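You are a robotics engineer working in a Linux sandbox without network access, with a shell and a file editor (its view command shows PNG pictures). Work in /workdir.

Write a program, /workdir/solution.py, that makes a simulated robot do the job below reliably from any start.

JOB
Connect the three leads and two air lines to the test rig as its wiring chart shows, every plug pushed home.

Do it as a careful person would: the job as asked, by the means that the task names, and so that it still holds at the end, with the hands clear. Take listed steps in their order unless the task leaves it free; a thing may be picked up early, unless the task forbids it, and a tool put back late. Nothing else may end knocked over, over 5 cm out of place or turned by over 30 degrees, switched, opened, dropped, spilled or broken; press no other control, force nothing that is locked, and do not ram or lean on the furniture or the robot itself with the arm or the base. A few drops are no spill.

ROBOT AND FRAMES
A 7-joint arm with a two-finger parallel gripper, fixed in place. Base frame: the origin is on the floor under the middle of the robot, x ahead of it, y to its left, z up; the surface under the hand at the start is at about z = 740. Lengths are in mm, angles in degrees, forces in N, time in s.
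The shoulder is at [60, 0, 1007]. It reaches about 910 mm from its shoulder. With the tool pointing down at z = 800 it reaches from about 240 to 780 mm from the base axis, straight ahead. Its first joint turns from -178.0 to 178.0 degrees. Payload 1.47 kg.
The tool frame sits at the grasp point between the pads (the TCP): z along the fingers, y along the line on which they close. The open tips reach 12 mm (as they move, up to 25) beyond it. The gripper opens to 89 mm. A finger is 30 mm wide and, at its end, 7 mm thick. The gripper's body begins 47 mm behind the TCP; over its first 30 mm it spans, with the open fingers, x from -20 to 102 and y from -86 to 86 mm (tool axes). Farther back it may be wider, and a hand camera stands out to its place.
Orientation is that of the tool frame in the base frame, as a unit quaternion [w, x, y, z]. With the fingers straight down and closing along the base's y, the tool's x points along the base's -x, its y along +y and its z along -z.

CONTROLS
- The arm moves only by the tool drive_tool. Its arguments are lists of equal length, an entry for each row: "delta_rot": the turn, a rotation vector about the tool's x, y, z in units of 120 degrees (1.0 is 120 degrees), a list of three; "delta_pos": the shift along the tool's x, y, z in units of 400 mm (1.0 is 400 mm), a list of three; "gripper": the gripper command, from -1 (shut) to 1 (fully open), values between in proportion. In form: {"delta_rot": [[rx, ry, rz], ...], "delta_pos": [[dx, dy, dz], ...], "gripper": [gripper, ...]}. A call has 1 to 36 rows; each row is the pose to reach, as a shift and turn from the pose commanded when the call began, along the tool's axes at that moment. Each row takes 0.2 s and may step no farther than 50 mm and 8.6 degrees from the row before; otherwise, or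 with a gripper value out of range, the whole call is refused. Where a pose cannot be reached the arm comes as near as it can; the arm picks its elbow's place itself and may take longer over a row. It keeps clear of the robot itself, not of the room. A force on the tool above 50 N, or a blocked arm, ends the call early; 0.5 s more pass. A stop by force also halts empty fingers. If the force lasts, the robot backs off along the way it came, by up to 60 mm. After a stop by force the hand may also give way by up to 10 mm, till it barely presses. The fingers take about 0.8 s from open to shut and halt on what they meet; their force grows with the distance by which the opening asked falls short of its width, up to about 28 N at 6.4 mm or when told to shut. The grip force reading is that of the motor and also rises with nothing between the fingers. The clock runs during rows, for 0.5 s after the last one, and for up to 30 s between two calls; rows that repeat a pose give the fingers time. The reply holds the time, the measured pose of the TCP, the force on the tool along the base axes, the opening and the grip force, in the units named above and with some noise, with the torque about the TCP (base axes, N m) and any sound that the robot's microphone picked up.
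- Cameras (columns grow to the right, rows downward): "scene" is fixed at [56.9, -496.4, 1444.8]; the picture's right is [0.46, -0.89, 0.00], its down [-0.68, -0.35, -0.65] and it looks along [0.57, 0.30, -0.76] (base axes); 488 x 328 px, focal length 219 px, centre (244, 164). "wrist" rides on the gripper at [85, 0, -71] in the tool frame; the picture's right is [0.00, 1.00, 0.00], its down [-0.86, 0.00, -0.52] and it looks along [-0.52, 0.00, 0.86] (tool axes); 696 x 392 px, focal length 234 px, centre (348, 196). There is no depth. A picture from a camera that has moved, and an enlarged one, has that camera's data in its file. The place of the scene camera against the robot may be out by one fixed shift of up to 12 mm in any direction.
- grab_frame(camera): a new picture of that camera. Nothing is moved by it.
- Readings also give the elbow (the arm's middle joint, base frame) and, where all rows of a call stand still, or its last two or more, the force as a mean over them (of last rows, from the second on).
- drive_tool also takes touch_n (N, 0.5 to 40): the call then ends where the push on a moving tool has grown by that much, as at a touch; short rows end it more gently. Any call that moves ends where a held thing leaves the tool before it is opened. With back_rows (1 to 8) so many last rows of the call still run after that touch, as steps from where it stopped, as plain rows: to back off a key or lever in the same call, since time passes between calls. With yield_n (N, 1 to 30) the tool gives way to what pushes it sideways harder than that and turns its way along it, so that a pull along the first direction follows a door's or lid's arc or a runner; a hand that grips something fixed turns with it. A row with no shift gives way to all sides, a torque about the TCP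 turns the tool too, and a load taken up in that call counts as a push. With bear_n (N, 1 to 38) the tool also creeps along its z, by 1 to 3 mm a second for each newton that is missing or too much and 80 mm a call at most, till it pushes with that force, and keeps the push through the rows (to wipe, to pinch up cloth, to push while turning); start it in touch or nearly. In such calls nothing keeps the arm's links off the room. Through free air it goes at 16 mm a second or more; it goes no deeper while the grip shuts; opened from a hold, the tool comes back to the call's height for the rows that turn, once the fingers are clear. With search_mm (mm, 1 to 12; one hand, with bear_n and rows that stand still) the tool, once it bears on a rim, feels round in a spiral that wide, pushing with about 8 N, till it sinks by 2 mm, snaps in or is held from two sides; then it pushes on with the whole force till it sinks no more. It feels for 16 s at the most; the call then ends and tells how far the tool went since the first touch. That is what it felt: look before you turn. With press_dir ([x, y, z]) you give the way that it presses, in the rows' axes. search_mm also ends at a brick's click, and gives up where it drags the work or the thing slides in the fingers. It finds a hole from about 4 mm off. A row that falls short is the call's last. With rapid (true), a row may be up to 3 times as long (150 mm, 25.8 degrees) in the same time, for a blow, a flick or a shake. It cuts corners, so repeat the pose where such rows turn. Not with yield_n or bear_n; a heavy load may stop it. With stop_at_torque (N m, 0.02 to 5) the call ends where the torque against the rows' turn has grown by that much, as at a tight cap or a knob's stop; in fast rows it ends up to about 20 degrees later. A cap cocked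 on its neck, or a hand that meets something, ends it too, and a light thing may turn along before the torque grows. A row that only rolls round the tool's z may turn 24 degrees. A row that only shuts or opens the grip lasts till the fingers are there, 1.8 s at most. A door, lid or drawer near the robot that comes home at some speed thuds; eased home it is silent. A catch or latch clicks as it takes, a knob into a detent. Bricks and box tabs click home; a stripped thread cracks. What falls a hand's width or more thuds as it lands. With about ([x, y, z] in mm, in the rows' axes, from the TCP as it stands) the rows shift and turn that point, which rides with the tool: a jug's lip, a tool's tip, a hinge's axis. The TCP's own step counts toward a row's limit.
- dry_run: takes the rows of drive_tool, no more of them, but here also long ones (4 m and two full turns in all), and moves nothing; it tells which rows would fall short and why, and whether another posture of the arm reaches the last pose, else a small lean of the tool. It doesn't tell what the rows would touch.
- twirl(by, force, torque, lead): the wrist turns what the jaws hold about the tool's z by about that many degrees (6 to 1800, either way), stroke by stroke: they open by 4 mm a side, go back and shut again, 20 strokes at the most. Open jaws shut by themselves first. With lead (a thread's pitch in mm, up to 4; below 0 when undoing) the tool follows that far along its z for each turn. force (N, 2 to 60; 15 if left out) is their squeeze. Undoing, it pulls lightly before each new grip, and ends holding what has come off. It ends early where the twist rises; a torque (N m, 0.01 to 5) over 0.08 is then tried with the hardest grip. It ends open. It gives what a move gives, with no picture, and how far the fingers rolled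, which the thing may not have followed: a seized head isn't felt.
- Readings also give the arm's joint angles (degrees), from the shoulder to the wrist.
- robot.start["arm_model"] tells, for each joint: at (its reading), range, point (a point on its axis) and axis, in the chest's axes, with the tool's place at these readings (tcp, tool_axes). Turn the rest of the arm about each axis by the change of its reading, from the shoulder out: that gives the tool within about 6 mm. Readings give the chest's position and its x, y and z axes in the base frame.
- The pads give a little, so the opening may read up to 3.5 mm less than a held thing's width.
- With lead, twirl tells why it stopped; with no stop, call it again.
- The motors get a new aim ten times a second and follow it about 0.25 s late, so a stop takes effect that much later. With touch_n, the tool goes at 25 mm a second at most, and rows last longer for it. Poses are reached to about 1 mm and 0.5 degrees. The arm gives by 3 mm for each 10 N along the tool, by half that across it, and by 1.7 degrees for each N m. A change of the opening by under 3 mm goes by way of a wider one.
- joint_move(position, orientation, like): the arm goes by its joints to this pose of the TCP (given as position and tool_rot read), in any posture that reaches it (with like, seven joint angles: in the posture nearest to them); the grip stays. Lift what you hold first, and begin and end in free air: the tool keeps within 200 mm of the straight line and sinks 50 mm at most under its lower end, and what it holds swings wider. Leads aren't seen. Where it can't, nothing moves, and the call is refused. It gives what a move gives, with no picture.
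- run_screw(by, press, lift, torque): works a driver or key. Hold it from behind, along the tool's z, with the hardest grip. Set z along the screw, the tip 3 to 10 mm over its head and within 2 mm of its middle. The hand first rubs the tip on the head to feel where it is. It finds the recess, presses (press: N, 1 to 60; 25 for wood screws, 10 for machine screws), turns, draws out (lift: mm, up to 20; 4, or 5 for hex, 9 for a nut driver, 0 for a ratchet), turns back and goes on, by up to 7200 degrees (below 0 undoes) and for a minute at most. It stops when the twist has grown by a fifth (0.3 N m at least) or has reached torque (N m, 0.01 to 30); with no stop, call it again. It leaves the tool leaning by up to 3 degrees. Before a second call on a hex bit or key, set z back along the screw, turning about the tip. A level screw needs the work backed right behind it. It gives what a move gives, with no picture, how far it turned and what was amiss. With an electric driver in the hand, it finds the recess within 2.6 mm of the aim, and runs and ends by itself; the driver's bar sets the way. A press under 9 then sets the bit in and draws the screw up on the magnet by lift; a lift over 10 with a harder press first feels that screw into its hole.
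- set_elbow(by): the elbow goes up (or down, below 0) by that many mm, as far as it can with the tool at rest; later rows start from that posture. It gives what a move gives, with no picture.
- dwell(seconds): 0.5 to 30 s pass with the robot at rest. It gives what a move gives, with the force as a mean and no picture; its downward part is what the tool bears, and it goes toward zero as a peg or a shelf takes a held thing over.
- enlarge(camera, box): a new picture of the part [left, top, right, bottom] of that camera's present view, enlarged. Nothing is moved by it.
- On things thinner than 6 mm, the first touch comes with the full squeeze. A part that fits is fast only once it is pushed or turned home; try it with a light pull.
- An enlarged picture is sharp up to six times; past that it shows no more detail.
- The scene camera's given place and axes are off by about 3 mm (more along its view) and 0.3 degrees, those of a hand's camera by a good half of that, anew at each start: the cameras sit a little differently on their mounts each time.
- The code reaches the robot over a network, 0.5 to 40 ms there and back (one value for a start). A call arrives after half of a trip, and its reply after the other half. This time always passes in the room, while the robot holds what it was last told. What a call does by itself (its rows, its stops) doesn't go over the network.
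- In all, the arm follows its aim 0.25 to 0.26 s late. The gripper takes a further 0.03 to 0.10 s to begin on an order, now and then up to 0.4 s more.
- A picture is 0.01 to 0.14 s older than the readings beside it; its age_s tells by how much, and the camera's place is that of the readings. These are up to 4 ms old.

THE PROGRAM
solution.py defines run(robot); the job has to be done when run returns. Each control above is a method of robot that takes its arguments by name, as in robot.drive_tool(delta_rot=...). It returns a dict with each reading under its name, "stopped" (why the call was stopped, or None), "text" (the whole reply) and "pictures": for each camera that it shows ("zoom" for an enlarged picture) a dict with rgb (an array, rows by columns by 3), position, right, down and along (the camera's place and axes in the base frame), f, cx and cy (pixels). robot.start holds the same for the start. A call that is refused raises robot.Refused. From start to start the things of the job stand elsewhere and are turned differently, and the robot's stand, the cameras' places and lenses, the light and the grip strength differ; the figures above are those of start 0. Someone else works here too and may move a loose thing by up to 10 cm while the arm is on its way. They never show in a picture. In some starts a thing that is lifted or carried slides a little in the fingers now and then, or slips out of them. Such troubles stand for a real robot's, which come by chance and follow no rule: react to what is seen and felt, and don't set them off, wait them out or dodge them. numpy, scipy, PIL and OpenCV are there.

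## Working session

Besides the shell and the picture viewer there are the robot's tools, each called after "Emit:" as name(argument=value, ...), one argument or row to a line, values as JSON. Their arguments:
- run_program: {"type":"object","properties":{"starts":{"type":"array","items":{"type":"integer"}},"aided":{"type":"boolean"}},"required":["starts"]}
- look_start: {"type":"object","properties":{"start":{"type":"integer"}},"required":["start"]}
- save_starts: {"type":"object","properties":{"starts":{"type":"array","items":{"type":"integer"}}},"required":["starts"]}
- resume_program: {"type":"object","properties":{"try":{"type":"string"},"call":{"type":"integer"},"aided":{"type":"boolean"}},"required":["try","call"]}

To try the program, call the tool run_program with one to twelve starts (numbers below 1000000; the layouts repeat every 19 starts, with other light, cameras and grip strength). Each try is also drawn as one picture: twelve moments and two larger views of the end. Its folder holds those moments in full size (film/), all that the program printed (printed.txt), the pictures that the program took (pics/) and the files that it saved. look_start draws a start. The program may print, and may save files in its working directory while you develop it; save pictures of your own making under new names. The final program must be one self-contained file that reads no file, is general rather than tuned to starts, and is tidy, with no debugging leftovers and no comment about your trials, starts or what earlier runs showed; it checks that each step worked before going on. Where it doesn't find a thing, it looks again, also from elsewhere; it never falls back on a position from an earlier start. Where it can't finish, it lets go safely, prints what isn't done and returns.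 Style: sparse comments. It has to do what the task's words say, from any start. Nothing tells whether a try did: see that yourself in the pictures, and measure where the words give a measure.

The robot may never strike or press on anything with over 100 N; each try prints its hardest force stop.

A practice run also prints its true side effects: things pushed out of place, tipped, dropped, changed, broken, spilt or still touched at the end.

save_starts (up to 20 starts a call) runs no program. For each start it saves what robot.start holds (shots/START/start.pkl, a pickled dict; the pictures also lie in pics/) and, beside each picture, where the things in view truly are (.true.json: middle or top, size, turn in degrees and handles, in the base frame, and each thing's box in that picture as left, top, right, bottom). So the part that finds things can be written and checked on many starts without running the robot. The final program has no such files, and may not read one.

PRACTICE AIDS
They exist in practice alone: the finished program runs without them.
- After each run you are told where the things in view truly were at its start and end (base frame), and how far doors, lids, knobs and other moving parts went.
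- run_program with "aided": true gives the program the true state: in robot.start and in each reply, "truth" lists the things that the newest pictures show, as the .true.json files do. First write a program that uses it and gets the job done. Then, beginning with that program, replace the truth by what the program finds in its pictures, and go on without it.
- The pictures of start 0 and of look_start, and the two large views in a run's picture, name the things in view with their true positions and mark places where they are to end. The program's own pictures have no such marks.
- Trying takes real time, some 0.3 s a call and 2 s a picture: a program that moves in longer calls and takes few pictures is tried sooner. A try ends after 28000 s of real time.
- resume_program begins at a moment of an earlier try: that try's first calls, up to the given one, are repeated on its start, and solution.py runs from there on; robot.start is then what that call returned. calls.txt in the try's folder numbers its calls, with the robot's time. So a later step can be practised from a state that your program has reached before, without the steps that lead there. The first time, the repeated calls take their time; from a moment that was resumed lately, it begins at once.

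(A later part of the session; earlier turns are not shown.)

Emit:
run_program(
  starts=[1000,1001,1002,1003,1004,1005,1006,1007,1008,1009,1010,1011],
)

```text
start 1000: the program ran to its end; ended at 876 s after 533 calls; force stops 0; side effects: none; picture: runs/018_start1000/film.png
truly, at the start (base frame, mm): green lead middle [330.0, 303.0, 743.0]; green plug middle [288.0, 208.0, 747.0], turned 171.0 degrees; green plug middle [342.0, 199.0, 747.0], turned 171.0 degrees; yellow lead middle [422.0, 318.0, 743.0]; yellow plug middle [428.0, 214.0, 747.0], turned -161.0 degrees; yellow plug middle [480.0, 232.0, 747.0], turned -161.0 degrees; orange lead middle [520.0, 398.0, 743.0]; orange plug middle [474.0, 305.0, 747.0], turned 169.0 degrees; orange plug middle [527.0, 294.0, 747.0], turned 169.0 degrees; blue air line middle [614.0, -423.0, 743.0]; blue plug middle [605.0, -322.0, 747.0], turned -11.0 degrees; blue plug middle [660.0, -332.0, 747.0], turned -11.0 degrees; wiring chart middle [732.0, 49.0, 873.0], turned -89.0 degrees
truly, at the end (base frame, mm): green lead middle [352.0, 42.0, 758.0]; green plug middle [446.0, -31.0, 776.0], turned -90.0 degrees; green plug middle [446.0, 102.0, 776.0], turned -90.0 degrees; yellow lead middle [353.0, 82.0, 760.0]; yellow plug middle [446.0, 9.0, 776.0], turned -90.0 degrees; yellow plug middle [446.0, 161.0, 776.0], turned -90.0 degrees; orange lead middle [355.0, -22.0, 766.0]; orange plug middle [446.0, 49.0, 776.0], turned -90.0 degrees; orange plug middle [446.0, -82.0, 776.0], turned 91.0 degrees; black air line middle [350.0, -226.0, 760.0]; black plug middle [444.0, -264.0, 776.0], turned 90.0 degrees; black plug middle [444.0, -175.0, 776.0], turned -90.0 degrees; blue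 air line middle [350.0, -186.0, 774.0]; blue plug middle [444.0, -224.0, 776.0], turned 90.0 degrees; blue plug middle [444.0, -135.0, 776.0], turned -90.0 degrees
All ten plugs are home.

start 1001: the program ran to its end; ended at 984 s after 598 calls; force stops 0; side effects: none; picture: runs/018_start1001/film.png
truly, at the start (base frame, mm): green lead middle [460.0, 299.0, 744.0]; green plug middle [388.0, 223.0, 747.0], turned 152.0 degrees; green plug middle [438.0, 197.0, 747.0], turned 153.0 degrees; yellow lead middle [516.0, 297.0, 744.0]; yellow plug middle [490.0, 196.0, 747.0], turned -180.0 degrees; yellow plug middle [544.0, 197.0, 747.0], turned -179.0 degrees; orange lead middle [668.0, 340.0, 743.0]; orange plug middle [624.0, 247.0, 747.0], turned 170.0 degrees; orange plug middle [678.0, 237.0, 747.0], turned 170.0 degrees; black air line middle [531.0, -488.0, 743.0]; black plug middle [493.0, -394.0, 747.0], turned 6.0 degrees; black plug middle [548.0, -388.0, 747.0], turned 6.0 degrees; blue air line middle [615.0, -527.0, 743.0]; blue plug middle [633.0, -427.0, 747.0], turned -26.0 degrees; blue plug middle [683.0, -451.0, 747.0], turned -26.0 degrees
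truly, at the end (base frame, mm): green lead middle [456.0, -25.0, 767.0]; green plug middle [546.0, -81.0, 776.0], turned -90.0 degrees; green plug middle [546.0, 52.0, 776.0], turned 89.0 degrees; yellow lead middle [453.0, 33.0, 773.0]; yellow plug middle [546.0, -41.0, 776.0], turned -90.0 degrees; yellow plug middle [546.0, 111.0, 776.0], turned -90.0 degrees; orange lead middle [454.0, -70.0, 772.0]; orange plug middle [546.0, -1.0, 776.0], turned -90.0 degrees; orange plug middle [546.0, -132.0, 776.0], turned 92.0 degrees; black air line middle [450.0, -262.0, 758.0]; black plug middle [544.0, -225.0, 776.0], turned -90.0 degrees; black plug middle [544.0, -314.0, 776.0], turned -89.0 degrees; blue air line middle [449.0, -228.0, 758.0]; blue plug middle [544.0, -185.0, 776.0], turned -90.0 degrees; blue plug middle [544.0, -274.0, 776.0], turned -90.0 degrees
Setback: the plug did not go home
All ten plugs are home.

start 1002: the program ran to its end; ended at 810 s after 506 calls; force stops 0; side effects: none; picture: runs/018_start1002/film.png
truly, at the start (base frame, mm): green lead middle [354.0, 334.0, 743.0]; green plug middle [344.0, 230.0, 747.0], turned -170.0 degrees; green plug middle [398.0, 239.0, 747.0], turned -170.0 degrees; yellow lead middle [519.0, 321.0, 743.0]; yellow plug middle [454.0, 240.0, 747.0], turned 157.0 degrees; yellow plug middle [505.0, 219.0, 747.0], turned 157.0 degrees; orange lead middle [716.0, 244.0, 743.0]; orange plug middle [651.0, 163.0, 747.0], turned 157.0 degrees; orange plug middle [702.0, 141.0, 747.0], turned 157.0 degrees; black air line middle [412.0, -384.0, 743.0]; black plug middle [431.0, -284.0, 747.0], turned -26.0 degrees; black plug middle [480.0, -308.0, 747.0], turned -26.0 degrees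; blue air line middle [598.0, -465.0, 743.0]; blue plug middle [547.0, -376.0, 747.0], turned 14.0 degrees; blue plug middle [601.0, -363.0, 747.0], turned 14.0 degrees; wiring chart middle [775.0, -130.0, 873.0], turned -84.0 degrees
truly, at the end (base frame, mm): green lead middle [402.0, 29.0, 759.0]; green plug middle [496.0, -31.0, 776.0], turned -90.0 degrees; green plug middle [496.0, 102.0, 776.0], turned -90.0 degrees; yellow lead middle [404.0, 82.0, 759.0]; yellow plug middle [496.0, 9.0, 776.0], turned -90.0 degrees; yellow plug middle [496.0, 161.0, 776.0], turned -90.0 degrees; orange lead middle [401.0, -15.0, 761.0]; orange plug middle [496.0, -82.0, 776.0], turned -90.0 degrees; orange plug middle [496.0, 49.0, 776.0], turned -90.0 degrees; black air line middle [400.0, -213.0, 758.0]; black plug middle [494.0, -175.0, 776.0], turned -90.0 degrees; black plug middle [494.0, -264.0, 776.0], turned -90.0 degrees; blue air line middle [399.0, -176.0, 758.0]; blue plug middle [494.0, -135.0, 776.0], turned -90.0 degrees; blue plug middle [494.0, -224.0, 776.0], turned -90.0 degrees
All ten plugs are home.

start 1003: the program ran to its end; ended at 844 s after 547 calls; force stops 0; side effects: none; picture: runs/018_start1003/film.png
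truly, at the start (base frame, mm): green lead middle [485.0, 163.0, 743.0]; green plug middle [432.0, 73.0, 747.0], turned 165.0 degrees; green plug middle [485.0, 59.0, 747.0], turned 165.0 degrees; yellow lead middle [545.0, 283.0, 744.0]; yellow plug middle [500.0, 189.0, 747.0], turned 170.0 degrees; yellow plug middle [554.0, 179.0, 747.0], turned 170.0 degrees; orange lead middle [600.0, 193.0, 743.0]; orange plug middle [620.0, 91.0, 747.0], turned -153.0 degrees; orange plug middle [669.0, 116.0, 747.0], turned -154.0 degrees; black air line middle [446.0, -508.0, 743.0]; black plug middle [453.0, -407.0, 747.0], turned -19.0 degrees; black plug middle [505.0, -425.0, 747.0], turned -19.0 degrees; blue air line middle [596.0, -597.0, 743.0]; blue plug middle [546.0, -508.0, 747.0], turned 14.0 degrees; blue plug middle [599.0, -495.0, 747.0], turned 14.0 degrees
truly, at the end (base frame, mm): green lead middle [409.0, -73.0, 766.0]; green plug middle [496.0, 2.0, 776.0], turned -90.0 degrees; green plug middle [496.0, -131.0, 776.0], turned 90.0 degrees; yellow lead middle [407.0, -20.0, 765.0]; yellow plug middle [496.0, 61.0, 776.0], turned -90.0 degrees; yellow plug middle [496.0, -91.0, 776.0], turned 91.0 degrees; orange lead middle [400.0, -108.0, 769.0]; orange plug middle [496.0, -182.0, 776.0], turned -90.0 degrees; orange plug middle [496.0, -51.0, 776.0], turned -90.0 degrees; black air line middle [400.0, -312.0, 760.0]; black plug middle [494.0, -275.0, 776.0], turned -90.0 degrees; black plug middle [493.0, -364.0, 777.0], turned -94.0 degrees; blue air line middle [399.0, -279.0, 760.0]; blue plug middle [494.0, -235.0, 776.0], turned -90.0 degrees; blue plug middle [493.0, -324.0, 777.0], turned -91.0 degrees; wiring chart middle [731.0, -260.0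, 873.0], turned -89.0 degrees
All ten plugs are home.

start 1004: the program ran to its end; ended at 825 s after 510 calls; force stops 0; side effects: none; picture: runs/018_start1004/film.png
truly, at the start (base frame, mm): green lead middle [337.0, 217.0, 743.0]; green plug middle [329.0, 113.0, 747.0], turned -169.0 degrees; green plug middle [383.0, 123.0, 747.0], turned -169.0 degrees; yellow lead middle [382.0, 338.0, 743.0]; yellow plug middle [400.0, 235.0, 747.0], turned -155.0 degrees; yellow plug middle [449.0, 259.0, 747.0], turned -155.0 degrees; orange lead middle [598.0, 242.0, 743.0]; orange plug middle [577.0, 141.0, 747.0], turned -176.0 degrees; orange plug middle [632.0, 144.0, 747.0], turned -176.0 degrees; black air line middle [444.0, -380.0, 743.0]; black plug middle [378.0, -302.0, 747.0], turned 25.0 degrees; black plug middle [428.0, -279.0, 747.0], turned 25.0 degrees; blue air line middle [576.0, -479.0, 743.0]; blue plug middle [504.0, -406.0, 747.0], turned 29.0 degrees; blue plug middle [552.0, -380.0, 747.0], turned 29.0 degrees
truly, at the end (base frame, mm): green lead middle [353.0, 36.0, 762.0]; green plug middle [446.0, 102.0, 776.0], turned -90.0 degrees; green plug middle [446.0, -31.0, 776.0], turned 91.0 degrees; yellow lead middle [352.0, 82.0, 770.0]; yellow plug middle [446.0, 9.0, 776.0], turned -90.0 degrees; yellow plug middle [446.0, 161.0, 776.0], turned -90.0 degrees; orange lead middle [350.0, -15.0, 765.0]; orange plug middle [446.0, -82.0, 776.0], turned -90.0 degrees; orange plug middle [446.0, 49.0, 776.0], turned -90.0 degrees; black air line middle [350.0, -213.0, 758.0]; black plug middle [444.0, -175.0, 776.0], turned -90.0 degrees; black plug middle [444.0, -264.0, 776.0], turned -90.0 degrees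; blue air line middle [349.0, -176.0, 758.0]; blue plug middle [444.0, -135.0, 776.0], turned -90.0 degrees; blue plug middle [444.0, -224.0, 776.0], turned -90.0 degrees
All ten plugs are home.

start 1005: the program ran to its end; ended at 861 s after 533 calls; force stops 0; side effects: none; picture: runs/018_start1005/film.png
truly, at the start (base frame, mm): green lead middle [364.0, 418.0, 743.0]; green plug middle [337.0, 317.0, 747.0], turned -179.0 degrees; green plug middle [393.0, 318.0, 747.0], turned -180.0 degrees; yellow lead middle [357.0, 307.0, 743.0]; yellow plug middle [341.0, 205.0, 747.0], turned -173.0 degrees; yellow plug middle [396.0, 211.0, 747.0], turned -173.0 degrees; orange lead middle [473.0, 370.0, 743.0]; orange plug middle [476.0, 266.0, 747.0], turned -163.0 degrees; orange plug middle [529.0, 282.0, 747.0], turned -163.0 degrees; black air line middle [439.0, -415.0, 743.0]; black plug middle [387.0, -328.0, 747.0], turned 15.0 degrees; black plug middle [440.0, -313.0, 747.0], turned 15.0 degrees; blue air line middle [604.0, -397.0, 743.0]; blue plug middle [565.0, -302.0, 747.0], turned 7.0 degrees; blue plug middle [620.0, -296.0, 747.0], turned 7.0 degrees; wiring chart middle [703.0, 7.0, 873.0], turned -96.0 degrees
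truly, at the end (base frame, mm): green lead middle [352.0, 91.0, 758.0]; green plug middle [446.0, 19.0, 776.0], turned -90.0 degrees; green plug middle [446.0, 152.0, 776.0], turned -90.0 degrees; yellow lead middle [356.0, 141.0, 768.0]; yellow plug middle [446.0, 211.0, 776.0], turned 90.0 degrees; yellow plug middle [446.0, 59.0, 776.0], turned -90.0 degrees; orange lead middle [354.0, 28.0, 767.0]; orange plug middle [446.0, 99.0, 776.0], turned -90.0 degrees; orange plug middle [446.0, -32.0, 776.0], turned 91.0 degrees; black air line middle [350.0, -167.0, 759.0]; black plug middle [444.0, -125.0, 776.0], turned -90.0 degrees; black plug middle [443.0, -214.0, 777.0], turned -91.0 degrees; blue air line middle [349.0, -126.0, 758.0]; blue plug middle [444.0, -85.0, 776.0], turned -89.0 degrees; blue plug middle [444.0, -174.0, 776.0], turned -90.0 degrees; wiring chart middle [703.0, 7.0, 873.0], turned -96.0 degrees
All ten plugs are home.

start 1006: the program ran to its end; ended at 821 s after 526 calls; force stops 0; side effects: none; picture: runs/018_start1006/film.png
truly, at the start (base frame, mm): green lead middle [373.0, 284.0, 743.0]; green plug middle [332.0, 188.0, 747.0], turned 172.0 degrees; green plug middle [387.0, 180.0, 747.0], turned 172.0 degrees; yellow lead middle [477.0, 337.0, 743.0]; yellow plug middle [428.0, 246.0, 747.0], turned 167.0 degrees; yellow plug middle [482.0, 233.0, 747.0], turned 167.0 degrees; orange lead middle [644.0, 306.0, 743.0]; orange plug middle [584.0, 221.0, 747.0], turned 161.0 degrees; orange plug middle [636.0, 203.0, 747.0], turned 161.0 degrees; black air line middle [351.0, -386.0, 743.0]; blue air line middle [410.0, -455.0, 745.0]; blue plug middle [389.0, -355.0, 747.0], turned -4.0 degrees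; blue plug middle [445.0, -359.0, 747.0], turned -4.0 degrees; wiring chart middle [770.0, -210.0, 873.0], turned -76.0 degrees
truly, at the end (base frame, mm): green lead middle [352.0, -8.0, 758.0]; green plug middle [446.0, -81.0, 776.0], turned -90.0 degrees; green plug middle [446.0, 52.0, 776.0], turned -90.0 degrees; yellow lead middle [353.0, 33.0, 761.0]; yellow plug middle [446.0, -41.0, 776.0], turned -90.0 degrees; yellow plug middle [446.0, 111.0, 776.0], turned -90.0 degrees; orange lead middle [355.0, -72.0, 766.0]; orange plug middle [446.0, -1.0, 776.0], turned -90.0 degrees; orange plug middle [446.0, -132.0, 776.0], turned 91.0 degrees; black air line middle [352.0, -275.0, 768.0]; black plug middle [444.0, -314.0, 776.0], turned 90.0 degrees; black plug middle [444.0, -225.0, 776.0], turned -90.0 degrees; blue air line middle [350.0, -230.0, 764.0]; blue plug middle [444.0, -185.0, 776.0], turned -90.0 degrees; blue plug middle [443.0, -274.0, 777.0], turned 106.0 degrees
All ten plugs are home.

start 1007: the program ran to its end; ended at 875 s after 542 calls; force stops 0; side effects: none; picture: runs/018_start1007/film.png
truly, at the start (base frame, mm): green lead middle [329.0, 105.0, 747.0]; green plug middle [350.0, 4.0, 747.0], turned -153.0 degrees; green plug middle [399.0, 29.0, 747.0], turned -153.0 degrees; yellow lead middle [374.0, 238.0, 743.0]; yellow plug middle [327.0, 145.0, 747.0], turned 169.0 degrees; yellow plug middle [381.0, 135.0, 747.0], turned 169.0 degrees; orange lead middle [607.0, 213.0, 743.0]; orange plug middle [583.0, 112.0, 747.0], turned -178.0 degrees; orange plug middle [638.0, 114.0, 747.0], turned -178.0 degrees; black air line middle [338.0, -529.0, 743.0]; black plug middle [408.0, -455.0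, 747.0], turned -27.0 degrees; blue air line middle [550.0, -509.0, 743.0]; blue plug middle [469.0, -446.0, 747.0], turned 37.0 degrees; blue plug middle [513.0, -414.0, 747.0], turned 37.0 degrees
truly, at the end (base frame, mm): green lead middle [358.0, -64.0, 768.0]; green plug middle [446.0, 2.0, 776.0], turned -90.0 degrees; green plug middle [446.0, -131.0, 776.0], turned 91.0 degrees; yellow lead middle [353.0, -23.0, 763.0]; yellow plug middle [446.0, -91.0, 776.0], turned -90.0 degrees; yellow plug middle [446.0, 61.0, 776.0], turned -90.0 degrees; orange lead middle [351.0, -113.0, 761.0]; orange plug middle [446.0, -182.0, 776.0], turned -89.0 degrees; orange plug middle [446.0, -51.0, 776.0], turned -90.0 degrees; black air line middle [350.0, -313.0, 761.0]; black plug middle [443.0, -275.0, 777.0], turned -89.0 degrees; black plug middle [444.0, -364.0, 776.0], turned -90.0 degrees; blue air line middle [349.0, -278.0, 759.0]; blue plug middle [444.0, -235.0, 776.0], turned -90.0 degrees; blue plug middle [444.0, -324.0, 776.0], turned -90.0 degrees
All ten plugs are home.

start 1008: the program ran to its end; ended at 887 s after 536 calls; force stops 0; side effects: none; picture: runs/018_start1008/film.png
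truly, at the start (base frame, mm): green lead middle [454.0, 346.0, 744.0]; green plug middle [384.0, 270.0, 747.0], turned 153.0 degrees; green plug middle [432.0, 244.0, 747.0], turned 152.0 degrees; yellow lead middle [498.0, 410.0, 743.0]; yellow plug middle [499.0, 306.0, 747.0], turned -164.0 degrees; yellow plug middle [552.0, 322.0, 747.0], turned -164.0 degrees; orange lead middle [606.0, 352.0, 743.0]; orange plug middle [621.0, 249.0, 747.0], turned -156.0 degrees; orange plug middle [672.0, 271.0, 747.0], turned -156.0 degrees; black air line middle [337.0, -395.0, 743.0]; blue air line middle [488.0, -373.0, 743.0]; blue plug middle [469.0, -273.0, 747.0], turned -5.0 degrees; blue plug middle [524.0, -278.0, 747.0], turned -5.0 degrees
truly, at the end (base frame, mm): green lead middle [409.0, 77.0, 766.0]; green plug middle [496.0, 152.0, 776.0], turned -90.0 degrees; green plug middle [496.0, 19.0, 776.0], turned 93.0 degrees; yellow lead middle [407.0, 130.0, 765.0]; yellow plug middle [496.0, 211.0, 776.0], turned -90.0 degrees; yellow plug middle [496.0, 59.0, 776.0], turned 90.0 degrees; orange lead middle [401.0, 43.0, 769.0]; orange plug middle [496.0, -32.0, 776.0], turned -90.0 degrees; orange plug middle [496.0, 99.0, 776.0], turned -90.0 degrees; black air line middle [400.0, -165.0, 759.0]; black plug middle [494.0, -125.0, 776.0], turned -90.0 degrees; black plug middle [494.0, -214.0, 776.0], turned -90.0 degrees; blue air line middle [399.0, -124.0, 758.0]; blue plug middle [494.0, -85.0, 776.0], turned -90.0 degrees; blue plug middle [494.0, -174.0, 776.0], turned -90.0 degrees
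All ten plugs are home.

start 1009: the program ran to its end; ended at 858 s after 526 calls; force stops 0; side effects: none; picture: runs/018_start1009/film.png
truly, at the start (base frame, mm): green lead middle [409.0, 239.0, 743.0]; green plug middle [423.0, 136.0, 747.0], turned -157.0 degrees; green plug middle [474.0, 157.0, 747.0], turned -157.0 degrees; yellow lead middle [552.0, 377.0, 743.0]; yellow plug middle [502.0, 286.0, 747.0], turned 167.0 degrees; yellow plug middle [556.0, 274.0, 747.0], turned 167.0 degrees; orange lead middle [668.0, 305.0, 743.0]; orange plug middle [636.0, 206.0, 747.0], turned 177.0 degrees; orange plug middle [691.0, 203.0, 747.0], turned 177.0 degrees; black air line middle [397.0, -470.0, 743.0]; black plug middle [363.0, -374.0, 747.0], turned 4.0 degrees; black plug middle [418.0, -370.0, 747.0], turned 4.0 degrees; blue air line middle [624.0, -448.0, 743.0]; blue plug middle [627.0, -346.0, 747.0], turned -17.0 degrees; blue plug middle [679.0, -363.0, 747.0], turned -17.0 degrees
truly, at the end (base frame, mm): green lead middle [403.0, 36.0, 763.0]; green plug middle [496.0, 102.0, 776.0], turned -90.0 degrees; green plug middle [496.0, -31.0, 776.0], turned 90.0 degrees; yellow lead middle [402.0, 82.0, 770.0]; yellow plug middle [496.0, 9.0, 776.0], turned -90.0 degrees; yellow plug middle [496.0, 161.0, 776.0], turned -90.0 degrees; orange lead middle [400.0, -14.0, 765.0]; orange plug middle [496.0, -82.0, 775.0], turned -90.0 degrees; orange plug middle [496.0, 49.0, 776.0], turned -90.0 degrees; black air line middle [400.0, -213.0, 758.0]; black plug middle [494.0, -175.0, 776.0], turned -90.0 degrees; black plug middle [494.0, -264.0, 776.0], turned -90.0 degrees; blue air line middle [401.0, -185.0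, 768.0]; blue plug middle [494.0, -224.0, 776.0], turned 92.0 degrees; blue plug middle [493.0, -135.0, 777.0], turned -90.0 degrees
All ten plugs are home.

start 1010: the program ran to its end; ended at 810 s after 505 calls; force stops 0; side effects: none; picture: runs/018_start1010/film.png
truly, at the start (base frame, mm): green lead middle [446.0, 307.0, 752.0]; green plug middle [394.0, 232.0, 747.0], turned 143.0 degrees; green plug middle [438.0, 199.0, 747.0], turned 144.0 degrees; yellow lead middle [416.0, 416.0, 743.0]; yellow plug middle [431.0, 313.0, 747.0], turned -156.0 degrees; yellow plug middle [482.0, 336.0, 747.0], turned -156.0 degrees; orange lead middle [629.0, 353.0, 743.0]; orange plug middle [609.0, 251.0, 747.0], turned -176.0 degrees; orange plug middle [663.0, 255.0, 747.0], turned -176.0 degrees; black air line middle [357.0, -295.0, 743.0]; black plug middle [359.0, -193.0, 747.0], turned 15.0 degrees; blue air line middle [573.0, -416.0, 743.0]; blue plug middle [589.0, -315.0, 747.0], turned -25.0 degrees; blue plug middle [639.0, -338.0, 747.0], turned -25.0 degrees
truly, at the end (base frame, mm): green lead middle [356.0, 65.0, 760.0]; green plug middle [446.0, 19.0, 776.0], turned -90.0 degrees; green plug middle [446.0, 152.0, 776.0], turned -90.0 degrees; yellow lead middle [357.0, 140.0, 764.0]; yellow plug middle [446.0, 211.0, 776.0], turned 90.0 degrees; yellow plug middle [446.0, 59.0, 776.0], turned -90.0 degrees; orange lead middle [355.0, 28.0, 767.0]; orange plug middle [446.0, 99.0, 776.0], turned -90.0 degrees; orange plug middle [446.0, -32.0, 776.0], turned 91.0 degrees; black air line middle [355.0, -180.0, 766.0]; black plug middle [444.0, -214.0, 776.0], turned 91.0 degrees; black plug middle [444.0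, -125.0, 776.0], turned -90.0 degrees; blue air line middle [349.0, -133.0, 775.0]; blue plug middle [444.0, -174.0, 776.0], turned 90.0 degrees; blue plug middle [444.0, -85.0, 776.0], turned -90.0 degrees
All ten plugs are home.

start 1011: the program ran to its end; ended at 866 s after 516 calls; force stops 0; side effects: none; picture: runs/018_start1011/film.png
truly, at the start (base frame, mm): green lead middle [434.0, 359.0, 743.0]; green plug middle [404.0, 260.0, 747.0], turned 179.0 degrees; green plug middle [459.0, 258.0, 747.0], turned 179.0 degrees; yellow lead middle [535.0, 435.0, 743.0]; yellow plug middle [512.0, 334.0, 747.0], turned -177.0 degrees; yellow plug middle [567.0, 337.0, 747.0], turned -177.0 degrees; orange lead middle [641.0, 378.0, 743.0]; orange plug middle [646.0, 275.0, 747.0], turned -161.0 degrees; orange plug middle [698.0, 292.0, 747.0], turned -161.0 degrees; black air line middle [456.0, -360.0, 745.0]; black plug middle [384.0, -286.0, 747.0], turned 28.0 degrees; black plug middle [434.0, -262.0, 747.0], turned 28.0 degrees; blue air line middle [488.0, -301.0, 743.0]; blue plug middle [487.0, -199.0, 747.0], turned -15.0 degrees; blue plug middle [540.0, -213.0, 747.0], turned -15.0 degrees
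truly, at the end (base frame, mm): green lead middle [402.0, 134.0, 759.0]; green plug middle [496.0, 202.0, 776.0], turned -90.0 degrees; green plug middle [496.0, 69.0, 776.0], turned 90.0 degrees; yellow lead middle [403.0, 182.0, 765.0]; yellow plug middle [496.0, 109.0, 776.0], turned -90.0 degrees; yellow plug middle [496.0, 261.0, 776.0], turned -90.0 degrees; orange lead middle [401.0, 86.0, 762.0]; orange plug middle [496.0, 18.0, 776.0], turned -90.0 degrees; orange plug middle [496.0, 149.0, 776.0], turned -90.0 degrees; black air line middle [400.0, -111.0, 761.0]; black plug middle [494.0, -75.0, 776.0], turned -90.0 degrees; black plug middle [494.0, -164.0, 776.0], turned -87.0 degrees; blue air line middle [401.0, -86.0, 768.0]; blue plug middle [494.0, -124.0, 776.0], turned 92.0 degrees; blue plug middle [494.0, -35.0, 776.0], turned -90.0 degrees; wiring chart middle [759.0, -45.0, 873.0], turned -94.0 degrees
All ten plugs are home.
```

View /workdir/runs/018_start1003/film.png

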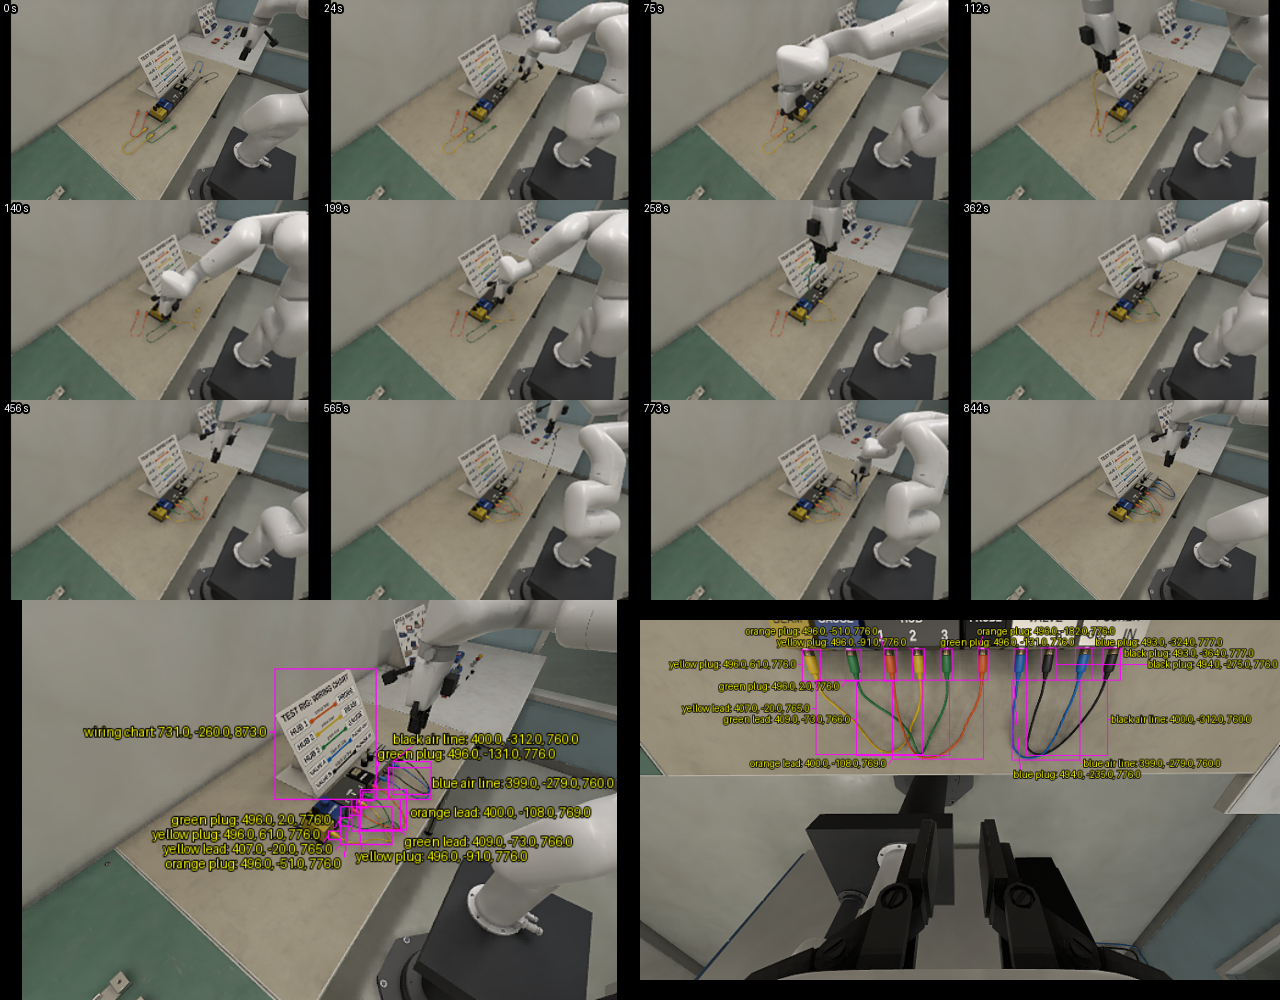

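```bash
cd /workdir; ls runs/018_start1001 runs/018_start1001/film; ls runs/018_start1001/pics | tail -12; cat runs/018_start1001/printed.txt; head -20 runs/018_start1001/calls.txt | cut -c1-220
```

```text
runs/018_start1001:
calls.txt
film
film.png
pics
printed.txt
solution.py

runs/018_start1001/film:
00_0s.png
01_45s.png
02_71s.png
03_117s.png
04_176s.png
05_245s.png
06_305s.png
07_427s.png
08_591s.png
09_768s.png
10_853s.png
11_984s.png
625_zoom.json
625_zoom.png
638_zoom.json
638_zoom.png
641_zoom.json
641_zoom.png
644_zoom.json
644_zoom.png
647_zoom.json
647_zoom.png
650_zoom.json
650_zoom.png
Setback: the plug did not go home
All ten plugs are home.
1 1.1 s drive_tool
2 1.9 s drive_tool
3 6.4 s drive_tool
4 10.7 s drive_tool
5 15.1 s drive_tool
6 19.4 s drive_tool
7 19.4 s grab_frame
8 22.0 s drive_tool
9 22.0 s grab_frame
10 24.2 s drive_tool
11 25.3 s dwell
12 25.3 s enlarge
13 27.9 s drive_tool
14 32.2 s drive_tool
15 36.4 s drive_tool
16 40.5 s drive_tool
17 44.6 s drive_tool
18 46.8 s drive_tool
19 47.9 s dwell
20 47.9 s enlarge
```

```bash
cd /workdir && python - <<'E'
import glob,cv2,numpy as np
rows=[]
for s in (1003,1006,1011):
    fs=sorted(glob.glob(f'runs/018_start{s}/pics/*_zoom.png'))[-2:]
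    print(fs)
    rows.append(np.hstack([cv2.imread(f) for f in fs]))
cv2.imwrite('v/ends018.png',np.vstack(rows))
E
grep -n "" runs/018_start1001/calls.txt | awk '{print $4}' | sort | uniq -c
```

```text
['runs/018_start1003/pics/592_zoom.png', 'runs/018_start1003/pics/595_zoom.png']
['runs/018_start1006/pics/573_zoom.png', 'runs/018_start1006/pics/576_zoom.png']
['runs/018_start1011/pics/563_zoom.png', 'runs/018_start1011/pics/566_zoom.png']
    377 drive_tool
    124 dwell
     70 enlarge
     24 grab_frame
      3 joint_move
```

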